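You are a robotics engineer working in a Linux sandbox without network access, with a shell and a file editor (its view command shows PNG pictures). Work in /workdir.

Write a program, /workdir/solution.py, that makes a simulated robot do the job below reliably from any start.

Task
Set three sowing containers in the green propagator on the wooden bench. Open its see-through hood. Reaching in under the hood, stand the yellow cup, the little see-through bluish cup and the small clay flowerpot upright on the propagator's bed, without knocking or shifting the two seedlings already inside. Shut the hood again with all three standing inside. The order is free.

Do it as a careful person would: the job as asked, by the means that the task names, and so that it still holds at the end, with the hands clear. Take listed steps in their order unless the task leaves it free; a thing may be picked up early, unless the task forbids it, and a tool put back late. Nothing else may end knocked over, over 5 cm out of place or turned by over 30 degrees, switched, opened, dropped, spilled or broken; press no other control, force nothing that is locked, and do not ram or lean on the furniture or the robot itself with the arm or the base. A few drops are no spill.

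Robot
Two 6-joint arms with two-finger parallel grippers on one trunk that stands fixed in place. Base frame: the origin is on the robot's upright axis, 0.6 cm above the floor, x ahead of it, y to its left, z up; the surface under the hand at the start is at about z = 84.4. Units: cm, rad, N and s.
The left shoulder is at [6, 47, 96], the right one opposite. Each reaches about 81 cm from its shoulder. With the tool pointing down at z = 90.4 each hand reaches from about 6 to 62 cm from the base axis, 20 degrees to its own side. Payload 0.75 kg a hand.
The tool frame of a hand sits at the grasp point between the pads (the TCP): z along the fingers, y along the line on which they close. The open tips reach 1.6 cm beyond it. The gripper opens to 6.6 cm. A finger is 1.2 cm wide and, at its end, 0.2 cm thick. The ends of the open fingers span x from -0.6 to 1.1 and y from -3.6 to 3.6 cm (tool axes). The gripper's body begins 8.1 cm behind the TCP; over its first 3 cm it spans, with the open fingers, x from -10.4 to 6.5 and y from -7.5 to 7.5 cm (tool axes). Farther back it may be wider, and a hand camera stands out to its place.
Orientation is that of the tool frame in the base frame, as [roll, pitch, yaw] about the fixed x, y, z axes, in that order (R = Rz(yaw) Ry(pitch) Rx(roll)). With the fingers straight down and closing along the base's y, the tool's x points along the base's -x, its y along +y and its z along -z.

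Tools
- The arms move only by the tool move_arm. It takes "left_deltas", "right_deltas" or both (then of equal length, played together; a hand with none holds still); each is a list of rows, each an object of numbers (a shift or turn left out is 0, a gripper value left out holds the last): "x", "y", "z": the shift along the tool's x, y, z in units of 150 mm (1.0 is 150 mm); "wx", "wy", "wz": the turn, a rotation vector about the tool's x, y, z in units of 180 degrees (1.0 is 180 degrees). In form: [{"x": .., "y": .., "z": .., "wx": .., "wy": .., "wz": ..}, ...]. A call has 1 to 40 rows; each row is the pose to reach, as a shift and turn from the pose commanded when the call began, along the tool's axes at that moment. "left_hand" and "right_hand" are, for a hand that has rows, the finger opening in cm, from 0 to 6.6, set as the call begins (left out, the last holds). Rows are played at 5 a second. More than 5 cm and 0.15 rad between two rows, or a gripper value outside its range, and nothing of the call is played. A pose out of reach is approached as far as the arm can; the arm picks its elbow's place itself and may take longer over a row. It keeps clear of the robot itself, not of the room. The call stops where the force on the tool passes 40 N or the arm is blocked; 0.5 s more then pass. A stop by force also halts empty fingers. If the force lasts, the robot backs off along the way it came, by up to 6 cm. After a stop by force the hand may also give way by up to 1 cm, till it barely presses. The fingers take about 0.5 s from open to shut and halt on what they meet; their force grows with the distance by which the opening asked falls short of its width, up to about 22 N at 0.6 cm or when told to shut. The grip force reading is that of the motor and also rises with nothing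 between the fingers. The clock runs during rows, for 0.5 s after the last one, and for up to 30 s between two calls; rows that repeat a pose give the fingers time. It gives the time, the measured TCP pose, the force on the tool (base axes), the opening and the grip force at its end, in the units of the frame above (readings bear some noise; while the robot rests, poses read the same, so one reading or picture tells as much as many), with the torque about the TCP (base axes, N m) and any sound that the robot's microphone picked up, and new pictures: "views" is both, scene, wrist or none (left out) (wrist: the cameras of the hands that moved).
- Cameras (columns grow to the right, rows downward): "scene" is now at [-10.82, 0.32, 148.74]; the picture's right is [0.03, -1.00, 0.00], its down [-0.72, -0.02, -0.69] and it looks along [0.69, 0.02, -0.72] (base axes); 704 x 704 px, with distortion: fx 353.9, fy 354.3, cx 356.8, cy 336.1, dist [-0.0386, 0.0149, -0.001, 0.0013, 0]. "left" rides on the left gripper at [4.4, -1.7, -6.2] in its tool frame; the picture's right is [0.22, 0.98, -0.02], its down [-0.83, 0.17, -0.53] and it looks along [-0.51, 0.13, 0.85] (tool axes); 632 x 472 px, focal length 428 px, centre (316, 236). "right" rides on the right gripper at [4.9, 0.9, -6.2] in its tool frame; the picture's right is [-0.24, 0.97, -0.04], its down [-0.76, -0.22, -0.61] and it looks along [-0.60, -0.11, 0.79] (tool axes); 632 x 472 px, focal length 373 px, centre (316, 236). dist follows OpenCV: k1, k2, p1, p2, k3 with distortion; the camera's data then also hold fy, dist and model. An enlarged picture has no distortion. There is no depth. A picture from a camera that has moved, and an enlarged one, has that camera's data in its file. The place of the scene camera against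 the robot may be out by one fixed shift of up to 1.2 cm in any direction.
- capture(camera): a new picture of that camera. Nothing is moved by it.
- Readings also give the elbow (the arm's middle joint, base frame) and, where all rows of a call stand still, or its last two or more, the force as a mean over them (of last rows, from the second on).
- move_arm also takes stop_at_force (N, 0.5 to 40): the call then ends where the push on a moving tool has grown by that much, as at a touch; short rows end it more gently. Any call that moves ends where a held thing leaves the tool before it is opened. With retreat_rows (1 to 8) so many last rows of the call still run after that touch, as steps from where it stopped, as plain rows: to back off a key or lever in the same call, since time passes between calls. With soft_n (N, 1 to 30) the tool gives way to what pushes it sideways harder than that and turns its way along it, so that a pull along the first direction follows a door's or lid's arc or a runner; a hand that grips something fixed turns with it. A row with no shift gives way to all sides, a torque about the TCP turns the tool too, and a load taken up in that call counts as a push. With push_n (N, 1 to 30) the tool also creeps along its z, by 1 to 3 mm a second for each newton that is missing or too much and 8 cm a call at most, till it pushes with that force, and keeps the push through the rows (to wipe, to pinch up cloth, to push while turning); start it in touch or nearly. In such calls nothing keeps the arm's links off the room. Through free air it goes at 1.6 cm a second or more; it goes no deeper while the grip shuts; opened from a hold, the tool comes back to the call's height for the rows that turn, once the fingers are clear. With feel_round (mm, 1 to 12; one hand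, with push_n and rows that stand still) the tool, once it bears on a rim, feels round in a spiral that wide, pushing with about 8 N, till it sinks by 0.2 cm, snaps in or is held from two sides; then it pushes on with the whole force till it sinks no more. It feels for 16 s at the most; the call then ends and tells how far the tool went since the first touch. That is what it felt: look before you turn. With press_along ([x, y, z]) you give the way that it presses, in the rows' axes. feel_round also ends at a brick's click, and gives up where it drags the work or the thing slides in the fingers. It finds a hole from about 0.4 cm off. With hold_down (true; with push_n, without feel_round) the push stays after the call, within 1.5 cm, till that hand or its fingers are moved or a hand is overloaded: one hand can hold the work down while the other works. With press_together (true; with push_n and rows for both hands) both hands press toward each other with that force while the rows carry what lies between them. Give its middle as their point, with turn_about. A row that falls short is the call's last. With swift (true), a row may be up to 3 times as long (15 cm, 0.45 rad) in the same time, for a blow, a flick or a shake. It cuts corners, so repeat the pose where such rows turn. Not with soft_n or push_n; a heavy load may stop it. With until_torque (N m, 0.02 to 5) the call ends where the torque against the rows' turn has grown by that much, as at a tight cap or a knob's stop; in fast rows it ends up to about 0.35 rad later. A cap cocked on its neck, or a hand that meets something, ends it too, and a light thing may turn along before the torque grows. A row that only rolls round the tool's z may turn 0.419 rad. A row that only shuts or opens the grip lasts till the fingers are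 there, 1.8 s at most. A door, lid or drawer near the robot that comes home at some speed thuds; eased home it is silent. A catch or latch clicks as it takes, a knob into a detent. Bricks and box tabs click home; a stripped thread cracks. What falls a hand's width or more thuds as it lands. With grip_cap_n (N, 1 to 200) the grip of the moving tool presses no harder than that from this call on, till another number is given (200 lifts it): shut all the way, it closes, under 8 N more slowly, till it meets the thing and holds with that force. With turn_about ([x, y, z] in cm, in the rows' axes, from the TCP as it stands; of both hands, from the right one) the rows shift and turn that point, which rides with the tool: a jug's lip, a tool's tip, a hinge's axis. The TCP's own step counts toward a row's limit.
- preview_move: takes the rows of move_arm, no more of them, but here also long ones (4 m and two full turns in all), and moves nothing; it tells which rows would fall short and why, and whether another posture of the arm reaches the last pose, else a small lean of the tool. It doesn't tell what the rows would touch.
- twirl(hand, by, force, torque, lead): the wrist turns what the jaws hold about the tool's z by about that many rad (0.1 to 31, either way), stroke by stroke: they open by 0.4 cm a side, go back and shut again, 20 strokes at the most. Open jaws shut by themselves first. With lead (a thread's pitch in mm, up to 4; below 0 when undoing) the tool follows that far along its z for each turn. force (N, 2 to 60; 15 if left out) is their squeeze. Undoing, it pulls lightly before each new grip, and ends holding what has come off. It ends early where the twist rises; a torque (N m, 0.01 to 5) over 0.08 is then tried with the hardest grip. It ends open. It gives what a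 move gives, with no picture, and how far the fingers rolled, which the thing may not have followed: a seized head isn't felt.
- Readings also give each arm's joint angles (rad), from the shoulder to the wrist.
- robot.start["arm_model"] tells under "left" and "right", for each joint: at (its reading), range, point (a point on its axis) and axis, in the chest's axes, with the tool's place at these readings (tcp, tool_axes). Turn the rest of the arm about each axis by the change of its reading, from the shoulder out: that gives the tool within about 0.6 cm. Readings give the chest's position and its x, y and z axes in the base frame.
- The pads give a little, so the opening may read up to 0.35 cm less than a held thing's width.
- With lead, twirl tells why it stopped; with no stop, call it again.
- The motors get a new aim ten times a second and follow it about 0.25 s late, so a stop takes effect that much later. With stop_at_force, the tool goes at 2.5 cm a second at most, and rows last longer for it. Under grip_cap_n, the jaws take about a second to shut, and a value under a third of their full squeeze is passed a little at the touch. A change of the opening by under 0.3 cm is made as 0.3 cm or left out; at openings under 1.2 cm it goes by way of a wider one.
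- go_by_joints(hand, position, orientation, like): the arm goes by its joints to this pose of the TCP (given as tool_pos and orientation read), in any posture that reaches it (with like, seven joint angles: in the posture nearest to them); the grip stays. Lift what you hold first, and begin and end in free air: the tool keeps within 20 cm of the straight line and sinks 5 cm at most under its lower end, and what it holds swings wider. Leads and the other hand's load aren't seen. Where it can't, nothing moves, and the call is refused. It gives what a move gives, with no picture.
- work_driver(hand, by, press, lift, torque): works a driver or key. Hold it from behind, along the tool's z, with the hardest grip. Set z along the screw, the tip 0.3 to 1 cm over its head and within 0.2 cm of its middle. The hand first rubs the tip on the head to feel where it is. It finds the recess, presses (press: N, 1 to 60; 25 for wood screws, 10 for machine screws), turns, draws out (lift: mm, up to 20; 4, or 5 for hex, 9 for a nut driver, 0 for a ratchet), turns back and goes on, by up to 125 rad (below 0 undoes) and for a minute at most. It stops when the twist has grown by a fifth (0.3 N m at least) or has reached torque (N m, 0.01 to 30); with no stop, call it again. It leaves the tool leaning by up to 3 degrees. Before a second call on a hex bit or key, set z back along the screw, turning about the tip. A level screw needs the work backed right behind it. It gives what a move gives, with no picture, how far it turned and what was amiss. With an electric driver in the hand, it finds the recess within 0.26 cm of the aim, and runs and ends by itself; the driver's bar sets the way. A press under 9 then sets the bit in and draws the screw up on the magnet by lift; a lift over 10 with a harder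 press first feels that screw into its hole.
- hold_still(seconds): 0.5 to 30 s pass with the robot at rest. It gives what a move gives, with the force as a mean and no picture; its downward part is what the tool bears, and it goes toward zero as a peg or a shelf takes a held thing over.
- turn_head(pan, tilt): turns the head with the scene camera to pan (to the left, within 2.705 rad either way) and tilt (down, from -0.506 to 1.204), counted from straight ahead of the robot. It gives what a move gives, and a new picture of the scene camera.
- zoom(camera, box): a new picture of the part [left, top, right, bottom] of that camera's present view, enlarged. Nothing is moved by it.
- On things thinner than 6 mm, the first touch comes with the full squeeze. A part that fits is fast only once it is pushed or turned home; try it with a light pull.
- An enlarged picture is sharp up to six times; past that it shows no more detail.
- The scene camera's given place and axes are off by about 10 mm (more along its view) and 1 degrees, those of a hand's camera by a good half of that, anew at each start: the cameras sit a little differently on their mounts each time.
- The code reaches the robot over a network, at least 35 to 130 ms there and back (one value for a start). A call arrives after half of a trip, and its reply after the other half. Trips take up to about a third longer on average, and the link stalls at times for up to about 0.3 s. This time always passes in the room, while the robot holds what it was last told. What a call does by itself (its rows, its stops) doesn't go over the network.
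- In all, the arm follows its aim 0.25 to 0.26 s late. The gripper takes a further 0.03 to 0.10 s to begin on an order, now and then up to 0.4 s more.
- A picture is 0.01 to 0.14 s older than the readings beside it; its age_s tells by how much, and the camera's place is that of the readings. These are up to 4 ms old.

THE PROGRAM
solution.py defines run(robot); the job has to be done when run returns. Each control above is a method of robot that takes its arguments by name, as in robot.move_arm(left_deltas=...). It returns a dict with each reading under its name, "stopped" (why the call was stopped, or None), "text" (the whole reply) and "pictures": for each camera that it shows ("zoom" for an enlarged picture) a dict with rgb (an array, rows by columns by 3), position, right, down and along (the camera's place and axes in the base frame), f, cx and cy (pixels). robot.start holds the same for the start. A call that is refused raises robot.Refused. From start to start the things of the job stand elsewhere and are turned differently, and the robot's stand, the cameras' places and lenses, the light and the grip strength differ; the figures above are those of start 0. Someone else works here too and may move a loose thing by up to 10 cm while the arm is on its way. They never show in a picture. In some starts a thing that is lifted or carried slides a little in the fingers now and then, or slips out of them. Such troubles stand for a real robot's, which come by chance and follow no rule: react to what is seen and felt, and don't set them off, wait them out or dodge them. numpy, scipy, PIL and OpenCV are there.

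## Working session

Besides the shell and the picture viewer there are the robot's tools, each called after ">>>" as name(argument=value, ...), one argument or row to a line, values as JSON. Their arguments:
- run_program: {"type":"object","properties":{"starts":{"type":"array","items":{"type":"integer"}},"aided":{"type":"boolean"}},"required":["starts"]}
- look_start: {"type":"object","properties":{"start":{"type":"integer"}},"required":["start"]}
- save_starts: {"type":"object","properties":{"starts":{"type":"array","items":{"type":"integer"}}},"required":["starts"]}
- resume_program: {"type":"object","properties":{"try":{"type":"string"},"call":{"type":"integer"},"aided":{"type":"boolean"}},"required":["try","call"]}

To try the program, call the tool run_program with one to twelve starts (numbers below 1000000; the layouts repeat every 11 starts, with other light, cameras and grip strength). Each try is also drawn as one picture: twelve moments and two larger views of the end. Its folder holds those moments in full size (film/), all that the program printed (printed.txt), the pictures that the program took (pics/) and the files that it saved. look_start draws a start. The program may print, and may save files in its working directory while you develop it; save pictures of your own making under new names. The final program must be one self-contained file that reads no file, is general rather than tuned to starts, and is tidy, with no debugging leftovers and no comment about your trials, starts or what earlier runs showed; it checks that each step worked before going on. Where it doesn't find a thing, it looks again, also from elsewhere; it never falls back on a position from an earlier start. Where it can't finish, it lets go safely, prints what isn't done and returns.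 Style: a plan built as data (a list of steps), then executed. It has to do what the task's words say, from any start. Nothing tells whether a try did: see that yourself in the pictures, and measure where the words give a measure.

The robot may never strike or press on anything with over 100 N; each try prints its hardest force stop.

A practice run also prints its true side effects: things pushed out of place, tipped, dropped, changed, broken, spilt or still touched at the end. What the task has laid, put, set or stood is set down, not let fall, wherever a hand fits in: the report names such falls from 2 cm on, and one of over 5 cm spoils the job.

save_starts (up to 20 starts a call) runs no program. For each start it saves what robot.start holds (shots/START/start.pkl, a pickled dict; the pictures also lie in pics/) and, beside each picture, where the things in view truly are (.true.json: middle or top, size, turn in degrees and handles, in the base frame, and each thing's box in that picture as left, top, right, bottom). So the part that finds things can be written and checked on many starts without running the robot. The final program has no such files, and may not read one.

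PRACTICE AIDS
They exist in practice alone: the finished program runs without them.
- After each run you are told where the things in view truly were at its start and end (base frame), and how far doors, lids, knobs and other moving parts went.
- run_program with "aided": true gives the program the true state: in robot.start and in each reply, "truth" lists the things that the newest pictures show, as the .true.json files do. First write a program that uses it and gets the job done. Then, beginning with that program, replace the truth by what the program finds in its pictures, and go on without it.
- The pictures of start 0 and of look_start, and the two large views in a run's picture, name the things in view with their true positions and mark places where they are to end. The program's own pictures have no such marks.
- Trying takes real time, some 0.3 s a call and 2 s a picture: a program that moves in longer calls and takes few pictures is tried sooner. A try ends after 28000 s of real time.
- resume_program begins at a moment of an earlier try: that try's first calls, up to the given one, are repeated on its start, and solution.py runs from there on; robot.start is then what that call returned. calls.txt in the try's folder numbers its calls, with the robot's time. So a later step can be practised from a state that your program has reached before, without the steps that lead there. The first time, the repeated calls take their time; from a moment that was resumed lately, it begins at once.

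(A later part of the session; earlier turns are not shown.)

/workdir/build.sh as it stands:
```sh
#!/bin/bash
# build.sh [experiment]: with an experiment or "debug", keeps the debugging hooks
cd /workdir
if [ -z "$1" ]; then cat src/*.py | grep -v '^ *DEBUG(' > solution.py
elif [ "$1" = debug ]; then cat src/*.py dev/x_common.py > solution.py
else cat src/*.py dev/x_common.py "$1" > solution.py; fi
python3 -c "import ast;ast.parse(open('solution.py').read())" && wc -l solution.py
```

```bash
cd /workdir; cat src/j_choose.py src/k_act.py
```

```text
# --------------------------------------------------------------------------------------
# Choosing grips and places. A container is pinched by its wall, one finger inside, with
# the hand leaning back so that it passes under the open hood.
# --------------------------------------------------------------------------------------

PINCH_OPENING, BACK_OFF, LIFT = 3.0, 3.5, 1.4
FINGER_TIP = np.array([0.25, 0.0, 1.6])
TIP_HALF_WIDTH, FINGER_TAPER = 0.55, 0.3
HEADINGS = np.radians(np.arange(-180, 180, 15))
PINCHES = list(itertools.product((1, -1), np.radians([15, 25, 33, 41, 49, 58]), (0, np.pi)))
STOPOVER_COST, AWKWARD_COST, LOW_CAMERA_COST = 7.0, 8.0, 1.0


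@dataclass
class Move:
    """A way to take a pot and stand it on a spot."""
    cost: float
    spot: np.ndarray
    arm: Arm = None
    grasp: np.ndarray = None  # the tool's frame in the pot's
    stopover: object = None   # a move that has to bring the pot within reach first


def pinch_depth(pot, lean):
    """How far below the rim a leaning fingertip fits, with the finger clear of the wall."""
    chord = 1.2 * (pot.radius - pot.kind.wall) - 2 * TIP_HALF_WIDTH * np.cos(lean)
    return np.clip(chord / np.tan(lean + FINGER_TAPER) - TIP_HALF_WIDTH * np.sin(lean), 0.6, 2.2)


def pinch_frame(pot, side, lean, roll):
    """The tool's frame, in the pot's, with the fingers on either side of the wall."""
    depth = pinch_depth(pot, lean)
    ahead = 0.3 * min((depth + TIP_HALF_WIDTH * np.sin(lean)) * np.tan(lean + FINGER_TAPER),
                      pot.radius)
    z0, r0, z1, r1 = pot.kind.profile[-1]
    taper = np.arctan2((r1 - r0) * pot.radius, (z1 - z0) * pot.height)
    return (shift(0, side * (pot.radius - pot.kind.wall / 2 - 0.1), pot.height)
            @ turn(X, -side * taper) @ shift(ahead, 0, -depth) @ turn(Y, np.pi - lean)
            @ turn(Z, roll) @ shift(*-FINGER_TIP))


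def tightness(gap):
    """What a narrow gap costs."""
    return np.where(gap > 0.5, 7 / np.clip(gap, 0.5, 5) ** 2, np.inf)


def posture_cost(q):
    """What it costs to come near a straight wrist or a joint's end."""
    spare = np.minimum(q - JOINT_RANGE[:, 0], JOINT_RANGE[:, 1] - q).min(-1)
    spare = np.minimum(spare - 0.04, q[..., 4] - BENT_WRIST)
    return np.where(spare > 0, 40 * np.maximum(0.25 - spare, 0) ** 2, np.inf)


def holding_cost(arm, tools, scene):
    """What it costs to have the hand at tool frames, lifted and backed off; and the joints."""
    flat = tools.reshape(-1, 4, 4)
    costs = np.zeros(len(flat))
    for tool in scene.awkward:
        costs += AWKWARD_COST * ((length(flat[:, :3, 3] - tool[:3, 3]) < 3)
                                 & ((flat * tool)[:, :3, :3].sum((1, 2)) > 2.8))
    clear = flat @ shift(z=-BACK_OFF)
    for frames in (flat, shift(z=LIFT) @ flat, clear, drawn_back(clear, 3, 0.5)):
        left = np.isfinite(costs)
        q = arm.joints(frames[left])
        costs[left] = np.maximum(costs[left], posture_cost(q)
                                 + tightness(arm.clearance(q, scene, PINCH_OPENING)))
    return costs.reshape(tools.shape[:-2]), np.nan_to_num(arm.joints(tools))


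def turning_cost(start, end):
    """What a carry costs; the wrist can't roll past its end with the pot upright."""
    change = end - start
    roll = np.maximum(np.abs(change[..., 3] + change[..., 5]), np.abs(change[..., 3]))
    return np.where(roll < 2.8, 0.5 * length(change * JOINT_WEIGHTS) + 0.1 * roll ** 3, np.inf)


def weakness(pot):
    """What it costs to rely on each of the pinches."""
    _, leans, rolls = np.array(PINCHES).T[..., None]
    return (2 * (2.2 - pinch_depth(pot, leans)) ** 2 + LOW_CAMERA_COST * (rolls == 0)
            + (110 if pot.kind.heavy else 60) * np.maximum(leans - 0.87, 0))


def ways_to_take(arm, frame, grasps, scene):
    """The costs and joints for grasps of a pot, and the grasps: turned a bit if all are hard."""
    ways = []
    for nudge in np.radians([0, 5, -5]):
        nudged = turn(Z, nudge) @ grasps
        ways.append((*holding_cost(arm, frame @ nudged, scene), nudged))
        if ways[0][0].min() < 2:
            break
    best = np.argmin([costs for costs, _, _ in ways], 0)
    return [np.array(values)[(best, *np.indices(best.shape))] for values in zip(*ways)]


def moves_to(arms, pot, spots, scene, stopovers=()):
    """For each spot, the best move of a pot to it: straight, or by way of a stopover."""
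    scene = scene.without(pot.kind)
    grasps = turn(Z, HEADINGS) @ np.array([pinch_frame(pot, *pinch) for pinch in PINCHES])[:, None]
    risks = weakness(pot) * np.where(spots[:, Z, None, None] > 0, 1, 0.3)
    moves = [Move(np.inf, spot) for spot in spots]
    for arm in arms:
        leaving = None
        for stopover in (None, *stopovers):
            start = shift(*stopover.spot) if stopover else pot.frame
            taking, here, taken = ways_to_take(arm, start, grasps, scene)
            taking += STOPOVER_COST + stopover.cost if stopover else 0
            if not np.isfinite(taking).any():
                continue
            if leaving is None:
                leaving, there = holding_cost(arm, shift(*spots.T)[:, None, None] @ grasps, scene)
            for index in np.flatnonzero(np.isfinite(leaving).any((1, 2))):
                carrying = turning_cost(here[:, None], there[index, :, :, None])
                costs = taking + risks[index] + (leaving[index, :, :, None] + carrying).min(1)
                best = np.unravel_index(np.argmin(costs), costs.shape)
                if costs[best] < moves[index].cost:
                    moves[index] = Move(costs[best], spots[index], arm, taken[best], stopover)
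    return moves


def stopovers_at(arms, pot, spots, scene):
    """The moves that can stand a pot on these spots of the bench for the time being."""
    spots = np.reshape(spots, (-1, 3))
    spots = spots[gap_to_pots(pot, spots, scene.without(pot.kind).containers.values()) > 3]
    return [move for move in moves_to(arms, pot, spots, scene) if move.arm]


def handy_stopovers(arms, pot, now, then):
    """For each arm, the move that stands the pot now where that arm takes it best then."""
    spots = grid(np.arange(-14, 12, 4), np.arange(-65, 50, 4), [0])
    moves = stopovers_at(arms, pot, spots[(now.clutter.room(spots) > pot.radius + 2.5)
                                          & (base_distance(spots) > pot.radius + 3)], now)
    spots = np.reshape([move.spot for move in moves], (-1, 3))
    grasps = np.array([pinch_frame(pot, *pinch) for pinch in PINCHES if pinch[1] > 0.5])
    tools = shift(*spots.T)[:, None, None] @ turn(Z, HEADINGS) @ grasps[:, None]
    found = []
    for arm in arms:
        taking = holding_cost(arm, tools, then.without(pot.kind))[0].min(2)
        costs = (np.minimum(taking, 20).mean(1) + taking.min(1) + 0.05 * length(spots)
                 + [move.cost for move in moves])
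        if np.isfinite(costs).any():
            found.append(moves[np.argmin(costs)])
    return found


def rescue_move(arms, pot, opened):
    """The move that fetches a pot forward while the hood is shut, if the open one bars it."""
    def cheapest(now):
        return min(handy_stopovers(arms, pot, now, opened), key=lambda move: move.cost,
                   default=Move(np.inf, None))

    if pot.middle[X] < 0 or not 0 < base_distance(pot.middle * [1, 1, 0]) < 25:
        return None
    move = cheapest(replace(opened, hood_angle=0.0))
    barred = cheapest(opened.without(*CONTAINERS)).cost > move.cost + STOPOVER_COST
    return move if barred else None


def gap_to_hood(pot, spots):
    """How near the swinging hood comes to the pot on each spot."""
    wall = spots[:, None] + pot.rings(count=16)
    return np.min([hood_distance(wall, a).min(1) for a in np.linspace(0, HOOD_OPEN, 25)], 0)


def gap_to_pots(pot, spots, others):
    return np.min([np.full(len(spots), 99.0)]
                  + [length((spots - other.middle)[:, :2]) - pot.radius - other.radius
                     - np.sin(other.tilt) * other.height / 4 for other in others], 0)


def is_set(pot):
    """Whether a pot stands upright on the bed, where the hood can be shut over it."""
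    return (pot.tilt < 0.15 and abs(pot.foot[Z] - BED_HEIGHT) < 1
            and (np.abs(pot.foot[:2]) + pot.foot_radius < BED_HALF + 0.3).all()
            and gap_to_hood(pot, pot.foot[None])[0] > 0.3)


def narrowness(pot, spots, scene):
    """What it costs to have a pot stand on each spot of the bed."""
    others = [*scene.seedlings, *scene.without(pot.kind).containers.values()]
    return (tightness(gap_to_hood(pot, spots) - 0.2)
            + tightness(gap_to_pots(pot, spots, others) - 0.3))


def bed_spots(pot, scene):
    spots = grid(np.r_[-7.4:-4:0.8, -3:7:1.5], np.arange(-15.6, 15.7, 1.2), [BED_HEIGHT])
    return spots[np.isfinite(narrowness(pot, spots, scene))]


def is_open_to_front(pot, spot, scene):
    """Whether a pot fits between the others on its way from the bed's front to a spot."""
    xs, ys = np.arange(-22, 8, 0.5), np.arange(-17, 17.1, 0.5)
    places = grid(xs, ys, [BED_HEIGHT])
    others = [*scene.seedlings, *scene.without(pot.kind).containers.values()]
    lanes, _ = ndimage.label((gap_to_pots(pot, places, others) > 0.7).reshape(len(xs), len(ys)))
    lane = lanes.flat[np.argmin(length(places - spot))]
    return lane > 0 and lane in lanes[0]


def arrangements(pots, choices, scene):
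    """One move of its choices for each pot, with their cost: the best unlike sets first."""
    shapes = np.where(np.eye(len(pots)), -1, 1)
    spots = [np.reshape([move.spot for move in moves], (*shape, 3))
             for moves, shape in zip(choices, shapes)]
    total = sum(np.reshape(narrowness(pot, these.reshape(-1, 3), scene)
                           + [move.cost for move in moves], shape)
                for pot, these, moves, shape in zip(pots, spots, choices, shapes))
    for (a, here), (b, there) in itertools.combinations(zip(pots, spots), 2):
        total = total + tightness(length(here - there) - a.radius - b.radius - 0.2)
    while np.isfinite(total).any():
        best = np.unravel_index(np.argmin(total), total.shape)
        moves = [moves[index] for moves, index in zip(choices, best)]
        yield total[best], moves
        total[sum(length(these - move.spot) for these, move in zip(spots, moves)) < 6] = np.inf


def best_order(arms, pots, spots, scene, stops):
    """The cost of the best order for pots with given spots, and their moves in that order."""
    def worked_out(order):
        state = scene
        for done, index in enumerate(order):
            pot, spot = pots[index], spots[index]
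            key = index, frozenset(order[:done])
            if key not in known:
                stopovers = stopovers_at(arms, pot, stops[index], state)
                known[key], = moves_to(arms, pot, spot[None], state, stopovers)
                known[key].cost += 0 if is_open_to_front(pot, spot, state) else 50
            yield pot, known[key]
            state = state.with_pot(pot.at(shift(*spot)))

    def cost(moves):
        return sum(move.cost + 0.02 * rank * move.spot[X] for rank, (_, move) in enumerate(moves))

    known = {}
    best = min((list(worked_out(order)) for order in itertools.permutations(range(len(pots)))),
               key=cost)
    return cost(best), best


def choose_moves(arms, pots, scene):
    """The pots in the best order, each with its move to the bed."""
    emptied, choices, stops = scene.without(*[pot.kind for pot in pots]), [], []
    for pot in pots:
        stopovers = [move for now in (scene, emptied)
                     for move in handy_stopovers(arms, pot, now, now)]
        stops.append(np.unique([move.spot for move in stopovers], axis=0))
        moves = moves_to(arms, pot, bed_spots(pot, scene), emptied, stopovers)
        choices.append([move for move in moves if move.arm])
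        if not choices[-1]:
            raise Trouble(f"the {pot.kind.name} can't be brought to a free place on the bed")
    best, lowest = None, np.inf
    for rough_cost, moves in itertools.islice(arrangements(pots, choices, scene), 16):
        if rough_cost > lowest - 1:
            break
        cost, ordered = best_order(arms, pots, [move.spot for move in moves], scene, stops)
        cost += rough_cost - sum(move.cost for move in moves)
        DEBUG('arrangement', round(rough_cost, 1), round(cost, 1))
        if cost < lowest:
            best, lowest = ordered, cost
    if best is None:
        raise Trouble("the containers don't all fit where the hands reach")
    return best


# --------------------------------------------------------------------------------------
# Steps that act
# --------------------------------------------------------------------------------------

FORK_OPENING, FORK_HOLD, FORK_BACK_OFF = 3.5, 1.5, 5.0
HOOD_SHUT_WITHIN, HOOD_OPEN_WITHIN = np.radians(1.2), np.radians(2.5)
HOOD_SHUT = 0.0


def hood_is_at(scene, angle):
    return abs(scene.hood_angle - angle) < (HOOD_OPEN_WITHIN if angle else HOOD_SHUT_WITHIN)


def choose_swing(job, angles):
    """The arm and tool frames that best carry the handle loosely between the fingers."""
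    bar = spread_over(hood_frame(angles), HANDLE[None])[:, 0]
    options = []
    for arm, low, high, heading, roll in itertools.product(
            job.ready_arms, np.radians([15, 30, 42]), np.radians([35, 50, 60]),
            np.radians(np.arange(-30, 31, 10)), (np.pi / 2, -np.pi / 2)):
        tools = (shift(*bar.T) @ turn(Y, np.interp(angles, [0, HOOD_OPEN], [low, high]))
                 @ turn(Z, heading) @ turn(Y, np.pi / 2) @ turn(Z, roll) @ shift(x=-FINGER_TIP[X]))
        q, backed_off = arm.joints(tools), arm.joints(tools @ shift(z=-FORK_BACK_OFF))
        cost = posture_cost(np.vstack([q, backed_off[[0, -1]]])).max()
        if np.isfinite(cost) and is_smooth(q):
            gap = min(arm.clearance(backed_off[[i]], replace(job.scene, hood_angle=angles[i]),
                                    FORK_OPENING)[0] for i in (0, len(q) // 2, -1))
            cost += tightness(gap) + 4 * abs(heading) + 2 * (abs(low - 0.5) + abs(high - 0.85))
            options.append((cost, arm, tools))
    cost, arm, tools = min(options, key=lambda option: option[0], default=(np.inf, None, None))
    DEBUG('swing', len(options), cost)
    if not np.isfinite(cost):
        raise Trouble("the hood's handle is out of reach")
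    return arm, tools


def swing_hood(job, angle):
    """Opens or shuts the hood by its handle, and checks where it has got to."""
    on_bed = [pot for pot in job.scene.containers.values() if pot.middle[Z] > BED_HEIGHT
              and base_distance(pot.middle * [1, 1, 0]) <= 0]
    if angle < job.scene.hood_angle and not all(map(is_set, on_bed)):
        raise Trouble("a container is in the hood's way")
    overshoot = 0.0 if angle else -np.radians(1.2)
    park(job, *job.arms)
    arm, tools = choose_swing(job, np.linspace(job.scene.hood_angle, angle + overshoot, 25))
    arm.opening = FORK_OPENING
    go(arm, arm.joints(tools[0] @ shift(z=-FORK_BACK_OFF)), job.scene)
    arm.settle(tools[0] @ shift(z=-FORK_BACK_OFF))
    arm.engaged = True
    arm.slide(tools[0])
    arm.grip(FORK_HOLD)
    path = arm.joints(tools)
    if not (arm.follow(path[:-3], 6.0, free=False) and arm.follow(path[-3:], 2.0, free=False)):
        raise Trouble(f"the hood jammed: {arm.reading['stopped']}")
    DEBUG('swung', arm.reading[arm.side + '_wrist_force'], arm.reading['text'][-150:] if 'sound' in arm.reading['text'] else '')
    job.note(hood_angle=angle)
    arm.grip(FORK_OPENING)
    arm.slide(tools[-1] @ shift(z=-FORK_BACK_OFF))
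    arm.engaged = False
    park(job, arm)
    look_at_hood(job)
    if not hood_is_at(job.scene, angle):
        raise Trouble(f"the hood stands at {np.degrees(job.scene.hood_angle):.0f} degrees")


def look_from_hand(arm, guesses, spread):
    """The pot where the hand's camera shows it near one of the guesses, or None."""
    view = arm.view()
    fits = [fit_pot(view, guess, spread) for guess in guesses]
    found, fit = fits[np.argmax([fit.support - 0.015 * rank for rank, (_, fit) in enumerate(fits)])]
    agreement = overlap(view, likeness(view, found.kind, arm.wood), found)
    DEBUG('from hand', found, round(fit.support, 2), round(agreement, 2))
    return found if fit.support > 0.42 and fit.support * agreement > 0.27 else None


def reach_for(job, arm, kind, spot):
    """Brings the open hand before a container, following it if it has been moved.

    Returns the pot as the hand sees it, and the grasp to take.
    """
    for _ in range(5):
        pot = job.scene.containers[kind]
        move, = moves_to([arm], pot, spot[None], job.scene)
        DEBUG('move', desc(move))
        if move.arm is None:
            raise Trouble(f"the {arm.side} hand can't take the {kind.name} where it is")
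        arm.opening = PINCH_OPENING
        ready = move.grasp @ shift(z=-BACK_OFF)
        job.trying = (pot.frame @ move.grasp,)
        go(arm, arm.joints(pot.frame @ ready), job.scene)
        check_containers(job, [other for other in CONTAINERS if other != kind])
        go(arm, arm.joints(pot.frame @ ready), job.scene)
        arm.settle(pot.frame @ ready)
        spread = pot_spread(0.6, 0.2) if pot.tilt < 1 else LYING_SPREAD / 2
        seen = look_from_hand(arm, [pot], spread)
        if seen is None:
            DEBUG('lost')
            break
        job.scene = job.scene.with_pot(seen)
        if length(seen.middle - pot.middle) < 1.0:
            arm.settle(seen.frame @ ready)
            return seen, move.grasp
    raise Trouble(f"the {kind.name} isn't where it seemed to be")


def check_load(arm):
    """Measures how the pot lies in the fingers; it may have slid down or out along them."""
    ways = [np.zeros(3)] + [far * way for far in (0.9, 1.8)
                            for way in (-np.eye(3)[Z], arm.tool()[:3, Z])]
    held = look_from_hand(arm, [arm.held.at(shift(*way) @ arm.held.frame) for way in ways],
                          pot_spread(0.4, 0.3, 0.09))
    if held:
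        arm.load = held.at(inverse(arm.tool()) @ held.frame)
    pinched = held and arm.load.distance(FINGER_TIP) < 0.1
    if arm.width < EMPTY_WIDTH and not pinched:
        raise Trouble(f"the {arm.load.kind.name} isn't in the fingers")


def pick_up(job, arm, kind, spot):
    park(job, arm.other)
    job.confirmed.discard(kind)
    pot, grasp = reach_for(job, arm, kind, spot)
    arm.engaged = True
    arm.slide(pot.frame @ grasp)
    arm.settle(pot.frame @ grasp)
    arm.grip(0.0, 7)
    DEBUG('gripped', pot, arm.width)
    arm.load = pot.at(inverse(arm.tool()) @ pot.frame)
    arm.slide(shift(z=LIFT) @ pot.frame @ grasp, 4.0)
    check_load(arm)
    DEBUG('lifted', arm.width)


def ways_to_stand(arm, spot, turns, scene):
    """The tool frames, best first, that stand the held pot on a spot in one of these turns."""
    tilts = np.arccos(np.clip(turns[:, Z, Z], -1, 1))
    tools = (shift(*spot) @ shift(z=arm.load.foot_radius * np.sin(tilts) / 2) @ turns
             @ inverse(arm.load.frame))
    costs, joints = holding_cost(arm, tools, scene)
    costs += turning_cost(arm.q, joints) + (tilts / 0.06) ** 2
    DEBUG('stand costs', np.sort(costs)[:3], tilts[np.argsort(costs)[:3]])
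    return tools[np.argsort(costs)[:np.isfinite(costs).sum()]]


def carry_route(arm, spot, scene):
    """The way on which the held pot comes to hang upright just over a spot."""
    heading, roll, pitch = grid(np.radians(np.arange(0, 360, 7.5)), *[(-0.08, 0, 0.08)] * 2).T
    tools = ways_to_stand(arm, spot, turn(Z, heading) @ turn(X, roll) @ turn(Y, pitch), scene)
    for slack, tool in itertools.product((0.1, 0.5, 1), tools[:12:4]):
        goal = arm.joints(shift(z=LIFT) @ tool)
        route = (level_route(arm, goal, scene, 1.7, slack) if arm.held.tilt < 0.6
                 else free_route(arm, goal, scene, 3.0, slack))
        DEBUG('carry route', slack, route is not None)
        if route is not None:
            return route
    raise Trouble(f"there is no way to its place for the {arm.load.kind.name}")


def carry(job, arm, kind, spot):
    """Carries the pot stretch by stretch, and finds a new way if it slides in the fingers."""
    scene = job.scene.without(kind)
    for _ in range(5):
        route, load = carry_route(arm, spot, scene), arm.load
        DEBUG('route', arm.side, (arm.tool(route) @ arm.load.frame)[::len(route) // 8 + 1, :3, 3].round(0).tolist())
        job.trying = ()
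        stretches = np.array_split(route, min(1 + len(route) // 25, 4))
        while stretches and length(arm.load.middle - load.middle) < 0.7:
            travel(arm, stretches.pop(0), scene, 10.0)
            check_load(arm)
        if not stretches:
            return
    raise Trouble(f"the {kind.name} keeps sliding in the fingers")


def set_down(job, arm, kind, spot):
    """Stands the held pot on the spot under it, lets go, and checks how it stands."""
    hanging = shift(*-arm.held.foot) @ arm.held.frame
    upright = turn(Z, np.arctan2(hanging[Y, X], hanging[X, X]))
    turns = frame_of(np.linspace(0, 1, 5)[:, None] * motion_of(hanging @ inverse(upright))) @ upright
    tools = ways_to_stand(arm, spot, turns, job.scene.without(kind))
    tool = tools[0] if len(tools) else shift(*spot) @ hanging @ inverse(arm.load.frame)
    pot = arm.load.at(shift(*spot) @ upright)
    arm.settle(shift(z=LIFT / 2) @ tool)
    arm.slide(shift(z=-0.1) @ tool, 2.5, free=False)
    DEBUG('lowered', pot, (arm.tool() - tool)[:3, 3])
    arm.load, job.scene = None, job.scene.with_pot(pot)
    arm.grip(PINCH_OPENING / 2)
    arm.grip(PINCH_OPENING)
    DEBUG('released', pot)
    arm.slide(tool @ shift(z=-BACK_OFF))
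    arm.engaged = False
    seen = look_from_hand(arm, [pot], pot_spread(0.6, 0.15))
    if seen is None:
        raise Trouble(f"the {kind.name} doesn't stand where it was set down")
    job.scene = job.scene.with_pot(seen)
    if is_set(seen):
        job.confirmed.add(kind)
    elif spot[Z] > 0:
        raise Trouble(f"the {kind.name} doesn't stand well on the bed")


def let_go(job):
    """Stands down what a hand holds, opens it and draws it back."""
    if job.trying:
        job.note(awkward=job.scene.awkward + job.trying)
        job.trying = ()
    for arm in [arm for arm in job.arms if arm.engaged]:
        pot, is_empty = arm.load and arm.held, arm.width < EMPTY_WIDTH
        arm.load, arm.engaged = None, False
        if pot:
            job.scene = job.scene.with_pot(pot)
        if not is_empty:
            if pot and pot.drop[Z, 3] < 0:
                arm.slide(pot.drop @ arm.tool(), 2.5, free=False)
            arm.grip(PINCH_OPENING)
        arm.slide(arm.tool() @ shift(z=-BACK_OFF), free=False)
```

```bash
cd /workdir; cat src/l_run.py; cat dev/x_common.py
```

```text
# --------------------------------------------------------------------------------------
# The plan
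# --------------------------------------------------------------------------------------

ATTEMPTS = 10


class Step:
    """One thing to do: what it is called, and the action with its arguments."""

    def __init__(self, title, action, *arguments):
        self.title, self.action, self.arguments = title, action, arguments


def looking_steps(job):
    return [Step("take the hands clear", park, *job.arms),
            Step("look at the hood", look_at_hood),
            *[Step(f"find the {kind.name}", look_for_container, kind) for kind in CONTAINERS]]


def survey_plan(job):
    """What is left of getting to know the bench."""
    plan = []
    if not job.scene:
        plan += [Step("swing the arms aside", swing_arms_aside),
                 Step("find the propagator", locate_propagator)]
    if not (job.scene and job.scene.seedlings):
        plan += [Step("calibrate the arms and find the seedlings", calibrate_arms)]
    return plan + looking_steps(job) + [Step("look round the containers", look_round_containers)]


def hood_steps(scene, angle):
    title = "open the hood" if angle else "shut the hood"
    return [] if hood_is_at(scene, angle) else [Step(title, swing_hood, angle)]


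def moving_steps(kind, move):
    where = "the bed" if move.spot[Z] else "a handier place on the bench"
    return (moving_steps(kind, move.stopover) if move.stopover else []) + [
        Step("check where the containers are", check_containers),
        Step(f"pick up the {kind.name}", pick_up, move.arm, kind, move.spot),
        Step(f"carry it to {where}", carry, move.arm, kind, move.spot),
        Step("stand it there", set_down, move.arm, kind, move.spot)]


def work_plan(job):
    """What is left of the job, as things were last seen."""
    scene, arms, plan = job.scene, job.ready_arms, []
    kinds = [kind for kind in CONTAINERS if not is_set(scene.containers[kind])]
    if kinds:
        open_angle = scene.hood_angle if hood_is_at(scene, HOOD_OPEN) else HOOD_OPEN - 0.01
        for kind in kinds:
            move = rescue_move(arms, scene.containers[kind], replace(scene, hood_angle=open_angle))
            if move:
                plan += hood_steps(scene, HOOD_SHUT) + moving_steps(kind, move)
                scene = replace(scene, hood_angle=HOOD_SHUT)
                scene = scene.with_pot(scene.containers[kind].at(shift(*move.spot)))
        plan += hood_steps(scene, HOOD_OPEN)
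        scene = replace(scene, hood_angle=open_angle)
        for pot, move in choose_moves(arms, [scene.containers[kind] for kind in kinds], scene):
            DEBUG('planned', pot.kind.name, desc(move))
            plan += moving_steps(pot.kind, move)
        plan += [Step("take the hands clear", park, *job.arms),
                 Step("check that all three stand on the bed", check_containers)]
    return plan + hood_steps(scene, HOOD_SHUT)


def execute(job, plan):
    for step in plan:
        DEBUG('STEP', step.title, job)
        try:
            step.action(job, *step.arguments)
        except (Trouble, job.head.robot.Refused) as trouble:
            raise Trouble(f"Couldn't {step.title}: {trouble}.") from trouble


def left_undone(job):
    pots = job.scene.containers if job.scene else {}
    undone = [f"the {kind.name} isn't standing on the bed" for kind in CONTAINERS
              if kind not in pots or not is_set(pots[kind])]
    if job.scene and not hood_is_at(job.scene, HOOD_SHUT):
        undone.append("the hood isn't shut")
    return undone


def run(robot):
    job = Job(robot)
    for _ in range(ATTEMPTS):
        try:
            execute(job, looking_steps(job) if job.surveyed else survey_plan(job))
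            execute(job, work_plan(job))
            break
        except Trouble as trouble:
            print(trouble)
            DEBUG('TROUBLE', trouble)
            try:
                execute(job, [Step("let go", let_go)])
            except Trouble as further:
                print(further)
    undone = left_undone(job)
    print(f"Not done: {'; '.join(undone)}." if undone else "All three stand under the shut hood.")
import pickle, time
np.set_printoptions(suppress=True,linewidth=200,precision=2)
def truth_frame(h):
    d=np.array(h['pivot'])-h['handles'][0]; return shift(*h['pivot'])@turn(Z,np.arctan2(d[1],d[0]))@shift(-12.8,0,-6)
TNAME={'yellow cup':'yellow drinking cup','bluish cup':'dosing cup','clay flowerpot':'small clay flowerpot'}
def truth_pot(t,kind,F):
    c=local(F,t['centre']); return Pot(kind,shift(c[0],c[1],c[2]-t['size'][2]/2),t['size'][0]/2,t['size'][2])
def truth_scene(T):
    F=truth_frame(T['propagator hood'])
    H=np.zeros(Clutter.SHAPE[:2]); G=Clutter.centres(); g=G[:,:,0,:2]
    H[(g[...,0]>30)&(g[...,1]<-37)]=25; H[(g[...,0]>28)&(g[...,1]>-19)]=20
    s=local(F,T['pressure sprayer']['centre']) if 'pressure sprayer' in T else np.array([17,-81,0])
    H[length(g-s[:2])<11]=30
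    return Scene(np.radians(T['propagator hood']['now']),{k:truth_pot(T[TNAME[k.name]],k,F) for k in CONTAINERS},tuple(truth_pot(T[n+' seedling'],SEEDLING,F) for n in ('basil','mint')),Clutter(G[...,2]<H[...,None],(H==0)&(g[...,0]>-21)&(g[...,1]<-21))),inverse(F)
_dbg=[0]
def LOG(*a):
    if SAVE is None: return
    with open(SAVE+'debug.txt','a') as f: print(' '.join(map(str,a)).replace('array','').replace('np.float64',''),file=f)
TRUTH={}; T0=time.time()
def vs_truth(pot):
    t=TRUTH.get(TNAME[pot.kind.name]); s='%s mid %s tilt %.0f'%(pot.kind.name[:6],pot.middle,np.degrees(pot.tilt))
    if t is None or 'F' not in TRUTH: return s
    return s+' | true-est %s tilt %s dr %.2f%s'%(local(TRUTH['F'],t['centre'])-pot.middle,t.get('tilt',0),t['size'][0]/2-pot.radius,'' if t['n']==TRUTH['n'] else ' (old)')
def clutter_image(c,sc):
    H=np.where(c.filled.any(2),(c.filled*np.arange(1,33)).max(2)*1.5,0); L=np.where(c.filled.any(2),c.filled.argmax(2)*1.5,0)
    im=np.dstack([H*5,L*10,c.bare*120]).clip(0,255).astype(np.uint8); im=cv2.resize(im,None,fx=5,fy=5,interpolation=0)
    P=lambda p:(int((p[1]+150)/1.5*5+2),int((p[0]+30)/1.5*5+2))
    cv2.rectangle(im,P((-13,-21)),P((13,21)),(255,255,255),1)
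    for p in list(sc.containers.values())+list(sc.seedlings): cv2.circle(im,P(p.foot),int(p.radius/1.5*5),(255,255,255),1)
    return im[::-1,::-1].copy()
class Spy:
    def __init__(s,r):
        s.r=r; s.start=r.start; s.Refused=r.Refused; TRUTH['n']=0; s.note(r.start,'start')
        if 'propagator hood' in TRUTH: TRUTH['F']=truth_frame(TRUTH['propagator hood'])
    def note(s,reply,what):
        TRUTH['n']+=1; TRUTH['time']=reply.get('time',TRUTH.get('time'))
        for t in reply.get('truth') or []:
            o=TRUTH.get(t['name']); job=TRUTH.get('job')
            if o and 'centre' in t and 'hood' not in t['name'] and length(np.subtract(o['centre'],t['centre']))>.25 and job and not any(a.load and TNAME[a.load.kind.name]==t['name'] for a in job.arms):
                LOG('  !! call',TRUTH['n']-1,what,t['name'],'moved',local(TRUTH['F'],o['centre']),'->',local(TRUTH['F'],t['centre']),t.get('tilt',''),'tools',*[a.tool()[:3,3] for a in job.arms])
            TRUTH[t['name']]=dict(t,n=TRUTH['n'])
    def __getattr__(s,k):
        def f(**kw): reply=getattr(s.r,k)(**kw); s.note(reply,k); return reply
        return f
_run=run
def run(robot): _run(Spy(robot)); LOG('END',TRUTH['time'],round(time.time()-T0))
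def DEBUG(name,view=None,outline=None,frame=None,fit=None,*rest):
    if view is Ellipsis or SAVE is None: return
    if name=='follow':
        a=view
        with open(SAVE+'follow.txt','a') as f: print(TRUTH['n']-1,SIDES[a.side],int(fit),len(outline),*np.round(np.r_[outline[0],outline[-1],a.q,frame,a.directions,a.trim[a.directions,range(6)],(a.tool(outline[-1])-a.tool())[:3,3],a.reading[a.side+'_wrist_force']],4),file=f)
        return
    if name=='STEP' and view=='shut the hood':
        job=outline; wood=wood_tone(job.head.view_of(job.head.picture),job.scene.hood_angle)
        for p in job.scene.containers.values():
            if wood is not None and is_set(p):
                s,f=examine(without_nearer_pots(job.head.close_view(p.middle,11),p,job.scene),p,wood); LOG('  # on bed',vs_truth(f),round(s,2))
    if name=='STEP': TRUTH['job']=outline; LOG('STEP',view,'| call',TRUTH['n']-1,'t',TRUTH['time'],'real',round(time.time()-T0)); return
    if name=='hood': outline=TRUTH.get('propagator hood',{}).get('now')
    if name=='seedlings' and 'F' in TRUTH: outline=[local(TRUTH['F'],TRUTH[n+' seedling']['centre'])[:2] for n in ('basil','mint') if n+' seedling' in TRUTH]
    if isinstance(view,Scene): cv2.imwrite(SAVE+'clutter.png',clutter_image(view.clutter,view)[...,::-1]); return
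    if isinstance(view,Pot): view=vs_truth(view)
    if not isinstance(view,View): LOG('  #',name,*[x for x in (view,outline,frame,fit)+rest if x is not None]); return
    _dbg[0]+=1
    txt='%s %.2f %.2f'%(name,fit.support,fit.visible) if fit else name
    LOG('  #%03d'%_dbg[0],txt,fit.values if fit else '',*rest)
    if SAVE:
        im=(255*(view.rgb/255)**.75).astype(np.uint8)
        if outline is not None:
            u=view.pixels(outline[:,:3],frame)
            for p in u[(outline[:,6]>0)&view.shows(u)]: cv2.circle(im,(int(round(p[0])),int(round(p[1]))),2,(255,0,255),-1)
        cv2.putText(im,'%03d '%_dbg[0]+txt,(5,25),0,.8,(255,255,255),2)
        cv2.imwrite(SAVE+'d%03d_%s.jpg'%(_dbg[0],name.replace(' ','_')),im[...,::-1])
SAVE='./'
def desc(m):
    if m.arm is None: return 'NONE'
    return '%s %.1f %s lean %.0f flip %d'%(m.arm.side[0],m.cost,m.spot[:2],np.degrees(np.arccos(-m.grasp[2,2])),m.grasp[2,0]>0)+(' via ('+desc(m.stopover)+')' if m.stopover else '')
ATTEMPTS=6
```

```bash
cd /workdir; ./build.sh debug; cat dev/rep.py
```

```text
2304 solution.py
import sys,re
for d in sys.argv[1:]:
    print('==',d); line=''; vis=''
    for l in open(d+'/debug.txt'):
        l=l.rstrip(); m=re.search(r'true-est \[(.*?)\] tilt (\S+)',l)
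        e=' '.join('%.1f'%float(x) for x in m[1].split()).replace('-0.0','0').replace('0.0','0').replace('0.','.') if m else ''
        v=re.match(r'  #\d+ (yellow cup|bluish cup|clay flowerpot) (\S+) (\S+)',l)
        if v: vis=v[3][1:] if v[3][0]=='0' else '1'
        if '# move' in l: print(line) if line else 0; line='  '+re.sub(r'\s+',' ',l[8:]).replace('lean ','L').replace(' flip ','f')
        elif 'from hand' in l: line+=' | %s[%s] t%s/%s %s %s v%s'%(l[14],e,re.search(r'tilt (\d+)',l)[1],m[2],*[x[1:] if x[0]=='0' else '1' for x in l.split()[-2:]],vis)
        elif 'gripped' in l: line+=' | G[%s] t%s w%s'%(e,m[2],l.split()[-1])
        elif 'released' in l: line+=' | R[%s]'%e
        elif '!!' in l:
            a,b=[[float(x) for x in s.split()] for s in re.findall(r'\[(.*?)\]',l)[:2]]; dd=sum((x-y)**2 for x,y in zip(a,b))**.5
            line+=' !%.1f'%dd if dd<1.2 and 'seedling' not in l else '\n'+l[:200]+'\n'
        elif 'still there' in l:
            s,v,dist=map(float,l.split()[-3:])
            if v>.3 and (s<.55 or dist>1.1): line+=' ?%s(%.2f %.2f %.1f)'%(l[16],s,v,dist)
        elif 'on bed' in l: line+=' B%s%s'%(l[11],l.split()[-1])
        elif 'examined' in l and float(l.split()[-1])>.38: line+=' E%s%s[%s]t%s'%(l[13],l.split()[-1],e,re.search(r'tilt (\d+)',l)[1])
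        elif re.search('TROUBLE|unsettled|STOPPED|narrow|END|route.*False',l): line+=' <'+l.strip(' #')[:150]+'>'
    print(line)
```

>>> run_program(
  starts=[11,16,17,18,19],
  aided=true,
)

```text
start 11: the program ran to its end; ended at 777 s after 315 calls; force stops 1, the hardest at 40 N; side effects: none; picture: runs/020_start11/film.png
truly, at the start (base frame, cm): propagator hood middle [45.0, 14.3, 101.5], turned to 9.4 degrees (shut 0.0, open 48.0); dosing cup middle [32.2, -32.4, 87.7], turned 127.0 degrees; yellow drinking cup middle [42.2, -37.6, 89.9], turned -86.0 degrees; small clay flowerpot middle [47.0, -16.7, 87.9], turned -138.0 degrees; basil seedling middle [50.2, 29.9, 92.4], turned -53.0 degrees; mint seedling middle [36.1, 12.1, 92.4], turned 83.0 degrees; sprayer plunger middle [46.1, -70.1, 111.5], slid to -0.0 (shut 0.0, open 10.0); propagator switch middle [28.6, 28.0, 86.8], turned to -0.0 degrees (shut 0.0, open 40.0); pressure sprayer middle [45.4, -71.1, 96.2], turned -89.0 degrees
truly, at the end (base frame, cm): propagator hood middle [43.4, 14.3, 99.5], turned to -0.0 degrees (shut 0.0, open 48.0); dosing cup middle [36.7, 29.5, 92.7], turned -115.0 degrees; yellow drinking cup middle [39.9, -0.2, 94.9], turned -2.0 degrees; small clay flowerpot middle [37.6, 21.1, 92.9], turned 23.0 degrees; basil seedling middle [50.2, 29.9, 92.4], turned -53.0 degrees; mint seedling middle [36.1, 12.1, 92.4], turned 83.0 degrees
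truly, parts that move: propagator hood turns from 0 (shut) to 48 (open) degrees: 9.4 at the start, -0 to 46.2 on the way, -0 at the end; sprayer plunger slides from 0 (shut) to 100 (open) mm: -0 at the start, -0 to -0 on the way, -0 at the end; propagator switch turns from 0 (shut) to 40 (open) degrees: -0 at the start, -0 to -0 on the way, -0 at the end; seed drawer slides from 0 (shut) to 288 (open) mm: 0 at the start, 0 to 0 on the way, 0 at the end; label drawer slides from 0 (shut) to 288 (open) mm: 0 at the start, 0 to 0 on the way, 0 at the end; sprayer vent button slides from 0 (shut) to 5 (open) mm: -0 at the start, -0 to -0 on the way, -0 at the end; sprayer thumb button slides from 0 (shut) to 5 (open) mm: -0 at the start, -0 to -0 on the way, -0 at the end; polisher brush wheel turns from 0 (shut) to 360 (open) degrees: 0 at the start, 0 to 0 on the way, 0 at the end
Couldn't carry it to the bed: there is no way to its place for the clay flowerpot.
Couldn't carry it to the bed: the left arm was stopped: stopped in row 3 (left hand): the force on the tool passed its limit at 40 N (the readings are from after the stop); the commanded pose is now the measured one.
All three stand under the shut hood.

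start 16: the program ran to its end; ended at 506 s after 214 calls; force stops 0; side effects: none; picture: runs/020_start16/film.png
truly, at the start (base frame, cm): propagator hood middle [41.3, 15.7, 102.1], turned to 9.3 degrees (shut 0.0, open 48.0); dosing cup middle [30.1, -29.9, 88.3], turned -79.0 degrees; propagator bed top [39.8, 15.7, 90.1], turned -90.0 degrees; yellow drinking cup middle [45.4, -38.8, 90.4], turned -115.0 degrees; small clay flowerpot middle [39.9, -26.1, 88.5], turned -89.0 degrees; basil seedling middle [47.6, 31.8, 93.0], turned -45.0 degrees; mint seedling middle [46.0, 21.5, 93.0], turned -10.0 degrees; sprayer vent button middle [43.1, -64.3, 106.8], slid to -0.0 (shut 0.0, open 0.5); sprayer plunger middle [48.2, -64.3, 112.2], slid to -0.0 (shut 0.0, open 10.0); pressure sprayer middle [47.4, -65.3, 96.8], turned -90.0 degrees; propagator switch middle [25.0, 29.7, 87.4], turned to -0.0 degrees (shut 0.0, open 40.0)
truly, at the end (base frame, cm): propagator hood middle [39.6, 15.7, 100.1], turned to -0.0 degrees (shut 0.0, open 48.0); dosing cup middle [33.4, -0.2, 93.3], turned -18.0 degrees; propagator bed top [39.8, 15.7, 90.1], turned -90.0 degrees; yellow drinking cup middle [35.9, 9.5, 95.4], turned -32.0 degrees; small clay flowerpot middle [33.7, 20.4, 93.5], turned -7.0 degrees; basil seedling middle [47.6, 31.8, 93.0], turned -45.0 degrees; mint seedling middle [46.0, 21.5, 93.0], turned -10.0 degrees
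truly, parts that move: propagator hood turns from 0 (shut) to 48 (open) degrees: 9.3 at the start, -0 to 46.2 on the way, -0 at the end; sprayer vent button slides from 0 (shut) to 5 (open) mm: -0 at the start, -0 to -0 on the way, -0 at the end; sprayer plunger slides from 0 (shut) to 100 (open) mm: -0 at the start, -0 to -0 on the way, -0 at the end; propagator switch turns from 0 (shut) to 40 (open) degrees: -0 at the start, -0 to -0 on the way, -0 at the end; seed drawer slides from 0 (shut) to 288 (open) mm: 0 at the start, 0 to 0 on the way, 0 at the end; label drawer slides from 0 (shut) to 288 (open) mm: 0 at the start, 0 to 0 on the way, 0 at the end; sprayer thumb button slides from 0 (shut) to 5 (open) mm: -0 at the start, -0 to -0 on the way, -0 at the end; pot drawer slides from 0 (shut) to 288 (open) mm: 0 at the start, 0 to 0 on the way, 0 at the end
Couldn't pick up the bluish cup: the bluish cup isn't where it seemed to be.
All three stand under the shut hood.

start 17: the program ran to its end; ended at 673 s after 270 calls; force stops 1, the hardest at 40 N; side effects: none; picture: runs/020_start17/film.png
truly, at the start (base frame, cm): propagator hood middle [56.7, 35.2, 101.5], turned to 5.8 degrees (shut 0.0, open 48.0); dosing cup middle [38.3, 6.0, 88.1], turned 40.0 degrees; propagator bed top [55.9, 35.3, 90.2], turned -95.0 degrees; yellow drinking cup middle [35.5, -20.5, 90.0], turned 129.0 degrees; small clay flowerpot middle [63.1, -14.6, 88.5], turned 84.0 degrees; basil seedling middle [52.4, 43.2, 93.6], turned 148.0 degrees; mint seedling middle [61.7, 30.4, 93.6], turned -148.0 degrees; sprayer vent button middle [43.9, -49.8, 106.9], slid to -0.0 (shut 0.0, open 0.5); sprayer plunger middle [49.0, -50.2, 112.3], slid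 to -0.0 (shut 0.0, open 10.0); sprayer thumb button middle [48.1, -59.2, 109.0], slid to -0.0 (shut 0.0, open 0.5); pressure sprayer middle [48.1, -51.2, 97.0], turned -95.0 degrees; propagator switch middle [42.5, 50.6, 87.6], turned to -0.0 degrees (shut 0.0, open 40.0); bean seed tub middle [41.5, -75.9, 90.3], turned -95.0 degrees
truly, at the end (base frame, cm): propagator hood middle [55.7, 35.3, 100.3], turned to -0.0 degrees (shut 0.0, open 48.0); dosing cup middle [50.7, 51.5, 93.1], turned 101.0 degrees; propagator bed top [55.9, 35.3, 90.2], turned -95.0 degrees; yellow drinking cup middle [49.7, 21.4, 95.0], turned -160.0 degrees; small clay flowerpot middle [50.3, 32.0, 93.5], turned 158.0 degrees; basil seedling middle [52.4, 43.2, 93.6], turned 148.0 degrees; mint seedling middle [61.7, 30.4, 93.6], turned -148.0 degrees
truly, parts that move: propagator hood turns from 0 (shut) to 48 (open) degrees: 5.8 at the start, -0 to 47.4 on the way, -0 at the end; sprayer vent button slides from 0 (shut) to 5 (open) mm: -0 at the start, -0 to -0 on the way, -0 at the end; sprayer plunger slides from 0 (shut) to 100 (open) mm: -0 at the start, -0 to -0 on the way, -0 at the end; sprayer thumb button slides from 0 (shut) to 5 (open) mm: -0 at the start, -0 to -0 on the way, -0 at the end; propagator switch turns from 0 (shut) to 40 (open) degrees: -0 at the start, -0 to -0 on the way, -0 at the end; label drawer slides from 0 (shut) to 288 (open) mm: 0 at the start, 0 to 0 on the way, 0 at the end; seed drawer slides from 0 (shut) to 288 (open) mm: 0 at the start, 0 to 0 on the way, 0 at the end; pot drawer slides from 0 (shut) to 288 (open) mm: 0 at the start, 0 to 0 on the way, 0 at the end
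Couldn't pick up the bluish cup: the bluish cup isn't where it seemed to be.
Couldn't carry it to the bed: the left arm was stopped: stopped in row 4 (left hand): the force on the tool passed its limit at 40 N (the readings are from after the stop); the commanded pose is now the measured one.
All three stand under the shut hood.

start 18: the program ran to its end; ended at 727 s after 298 calls; force stops 3, the hardest at 40 N; side effects: none; picture: runs/020_start18/film.png
truly, at the start (base frame, cm): propagator hood middle [50.7, 10.4, 100.9], turned to -0.0 degrees (shut 0.0, open 48.0); dosing cup middle [34.7, -15.5, 88.9], turned 46.0 degrees; propagator bed top [50.9, 10.4, 90.9], turned -96.0 degrees; yellow drinking cup middle [30.0, -47.2, 90.8], turned 122.0 degrees; small clay flowerpot middle [52.1, -23.0, 89.4], turned 68.0 degrees; basil seedling middle [53.5, 21.3, 94.0], turned -174.0 degrees; mint seedling middle [52.0, 7.3, 94.0], turned 4.0 degrees; sprayer vent button middle [37.2, -77.8, 107.6], slid to -0.0 (shut 0.0, open 0.5); sprayer plunger middle [42.2, -78.3, 113.0], slid to -0.0 (shut 0.0, open 10.0); propagator switch middle [37.7, 25.9, 88.3], turned to -0.0 degrees (shut 0.0, open 40.0); pressure sprayer middle [41.4, -79.2, 97.7], turned -96.0 degrees; sprayer thumb button middle [41.3, -87.3, 109.7], slid to -0.0 (shut 0.0, open 0.5)
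truly, at the end (base frame, cm): propagator hood middle [50.7, 10.4, 100.9], turned to -0.0 degrees (shut 0.0, open 48.0); dosing cup middle [46.4, 25.5, 93.9], turned 68.0 degrees; propagator bed top [50.9, 10.4, 90.9], turned -96.0 degrees; yellow drinking cup middle [45.5, -2.0, 95.8], turned -171.0 degrees; small clay flowerpot middle [46.0, 15.2, 94.4], turned 37.0 degrees; basil seedling middle [53.5, 21.3, 94.0], turned -174.0 degrees; mint seedling middle [52.0, 7.3, 94.0], turned 4.0 degrees; sprayer vent button middle [37.2, -77.8, 107.6], slid to -0.0 (shut 0.0, open 0.5); sprayer thumb button middle [41.3, -87.3, 109.7], slid to -0.0 (shut 0.0, open 0.5); bean seed tub middle [34.8, -100.5, 91.0], turned -96.0 degrees; sprayer plunger middle [42.2, -78.3, 113.0], slid to -0.0 (shut 0.0, open 10.0)
truly, parts that move: propagator hood turns from 0 (shut) to 48 (open) degrees: -0 at the start, -0 to 46.7 on the way, -0 at the end; sprayer vent button slides from 0 (shut) to 5 (open) mm: -0 at the start, -0 to -0 on the way, -0 at the end; sprayer plunger slides from 0 (shut) to 100 (open) mm: -0 at the start, -0 to -0 on the way, -0 at the end; propagator switch turns from 0 (shut) to 40 (open) degrees: -0 at the start, -0 to -0 on the way, -0 at the end; sprayer thumb button slides from 0 (shut) to 5 (open) mm: -0 at the start, -0 to -0 on the way, -0 at the end; seed drawer slides from 0 (shut) to 288 (open) mm: 0 at the start, 0 to 0 on the way, 0 at the end; label drawer slides from 0 (shut) to 288 (open) mm: 0 at the start, 0 to 0 on the way, 0 at the end; pot drawer slides from 0 (shut) to 288 (open) mm: 0 at the start, 0 to 0 on the way, 0 at the end
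Couldn't stand it there: the right arm was stopped: stopped in row 6 (right hand): the force on the tool passed its limit at 40 N (the readings are from after the stop); the commanded pose is now the measured one.
Couldn't take the hands clear: the right arm was stopped: stopped in row 6 (right hand): the force on the tool passed its limit at 40 N (the readings are from after the stop); the commanded pose is now the measured one.
Couldn't pick up the bluish cup: the left hand doesn't get where it should.
Couldn't pick up the bluish cup: the left hand doesn't get where it should.
Couldn't pick up the bluish cup: the left hand doesn't get where it should.
All three stand under the shut hood.

start 19: the program ran to its end; ended at 535 s after 215 calls; force stops 0; side effects: none; picture: runs/020_start19/film.png
truly, at the start (base frame, cm): propagator hood middle [52.2, 21.2, 101.1], turned to 9.4 degrees (shut 0.0, open 48.0); dosing cup middle [43.0, -7.2, 87.1], turned -173.0 degrees; propagator bed top [50.8, 21.3, 89.0], turned -93.0 degrees; yellow drinking cup middle [35.0, -19.3, 89.1], turned 151.0 degrees; small clay flowerpot middle [55.3, -15.7, 87.3], turned -31.0 degrees; basil seedling middle [44.7, 28.4, 92.3], turned -143.0 degrees; mint seedling middle [58.0, 16.4, 92.3], turned -35.0 degrees; sprayer vent button middle [42.4, -54.4, 105.7], slid to -0.0 (shut 0.0, open 0.5); sprayer plunger middle [47.5, -54.7, 111.1], slid to -0.0 (shut 0.0, open 10.0); pressure sprayer middle [46.7, -55.6, 95.8], turned -93.0 degrees; propagator switch middle [36.8, 36.1, 86.4], turned to -0.0 degrees (shut 0.0, open 40.0)
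truly, at the end (base frame, cm): propagator hood middle [50.6, 21.3, 99.0], turned to -0.0 degrees (shut 0.0, open 48.0); dosing cup middle [45.0, 37.3, 92.1], turned -123.0 degrees; yellow drinking cup middle [45.8, 18.0, 94.1], turned -131.0 degrees; small clay flowerpot middle [44.3, 7.1, 92.3], turned 12.0 degrees; basil seedling middle [44.7, 28.4, 92.3], turned -143.0 degrees; mint seedling middle [58.0, 16.4, 92.3], turned -35.0 degrees
truly, parts that move: propagator hood turns from 0 (shut) to 48 (open) degrees: 9.4 at the start, -0 to 46.7 on the way, -0 at the end; sprayer vent button slides from 0 (shut) to 5 (open) mm: -0 at the start, -0 to -0 on the way, -0 at the end; sprayer plunger slides from 0 (shut) to 100 (open) mm: -0 at the start, -0 to -0 on the way, -0 at the end; propagator switch turns from 0 (shut) to 40 (open) degrees: -0 at the start, -0 to -0 on the way, -0 at the end; seed drawer slides from 0 (shut) to 288 (open) mm: 0 at the start, 0 to 0 on the way, 0 at the end; sprayer thumb button slides from 0 (shut) to 5 (open) mm: -0 at the start, -0 to -0 on the way, -0 at the end; label drawer slides from 0 (shut) to 288 (open) mm: 0 at the start, 0 to 0 on the way, 0 at the end; polisher brush wheel turns from 0 (shut) to 360 (open) degrees: 0 at the start, 0 to 0 on the way, 0 at the end
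Couldn't carry it to the bed: the right arm was stopped: stopped in row 5 (right hand): the held thing left the tool; the commanded pose is now the measured one.
All three stand under the shut hood.
```

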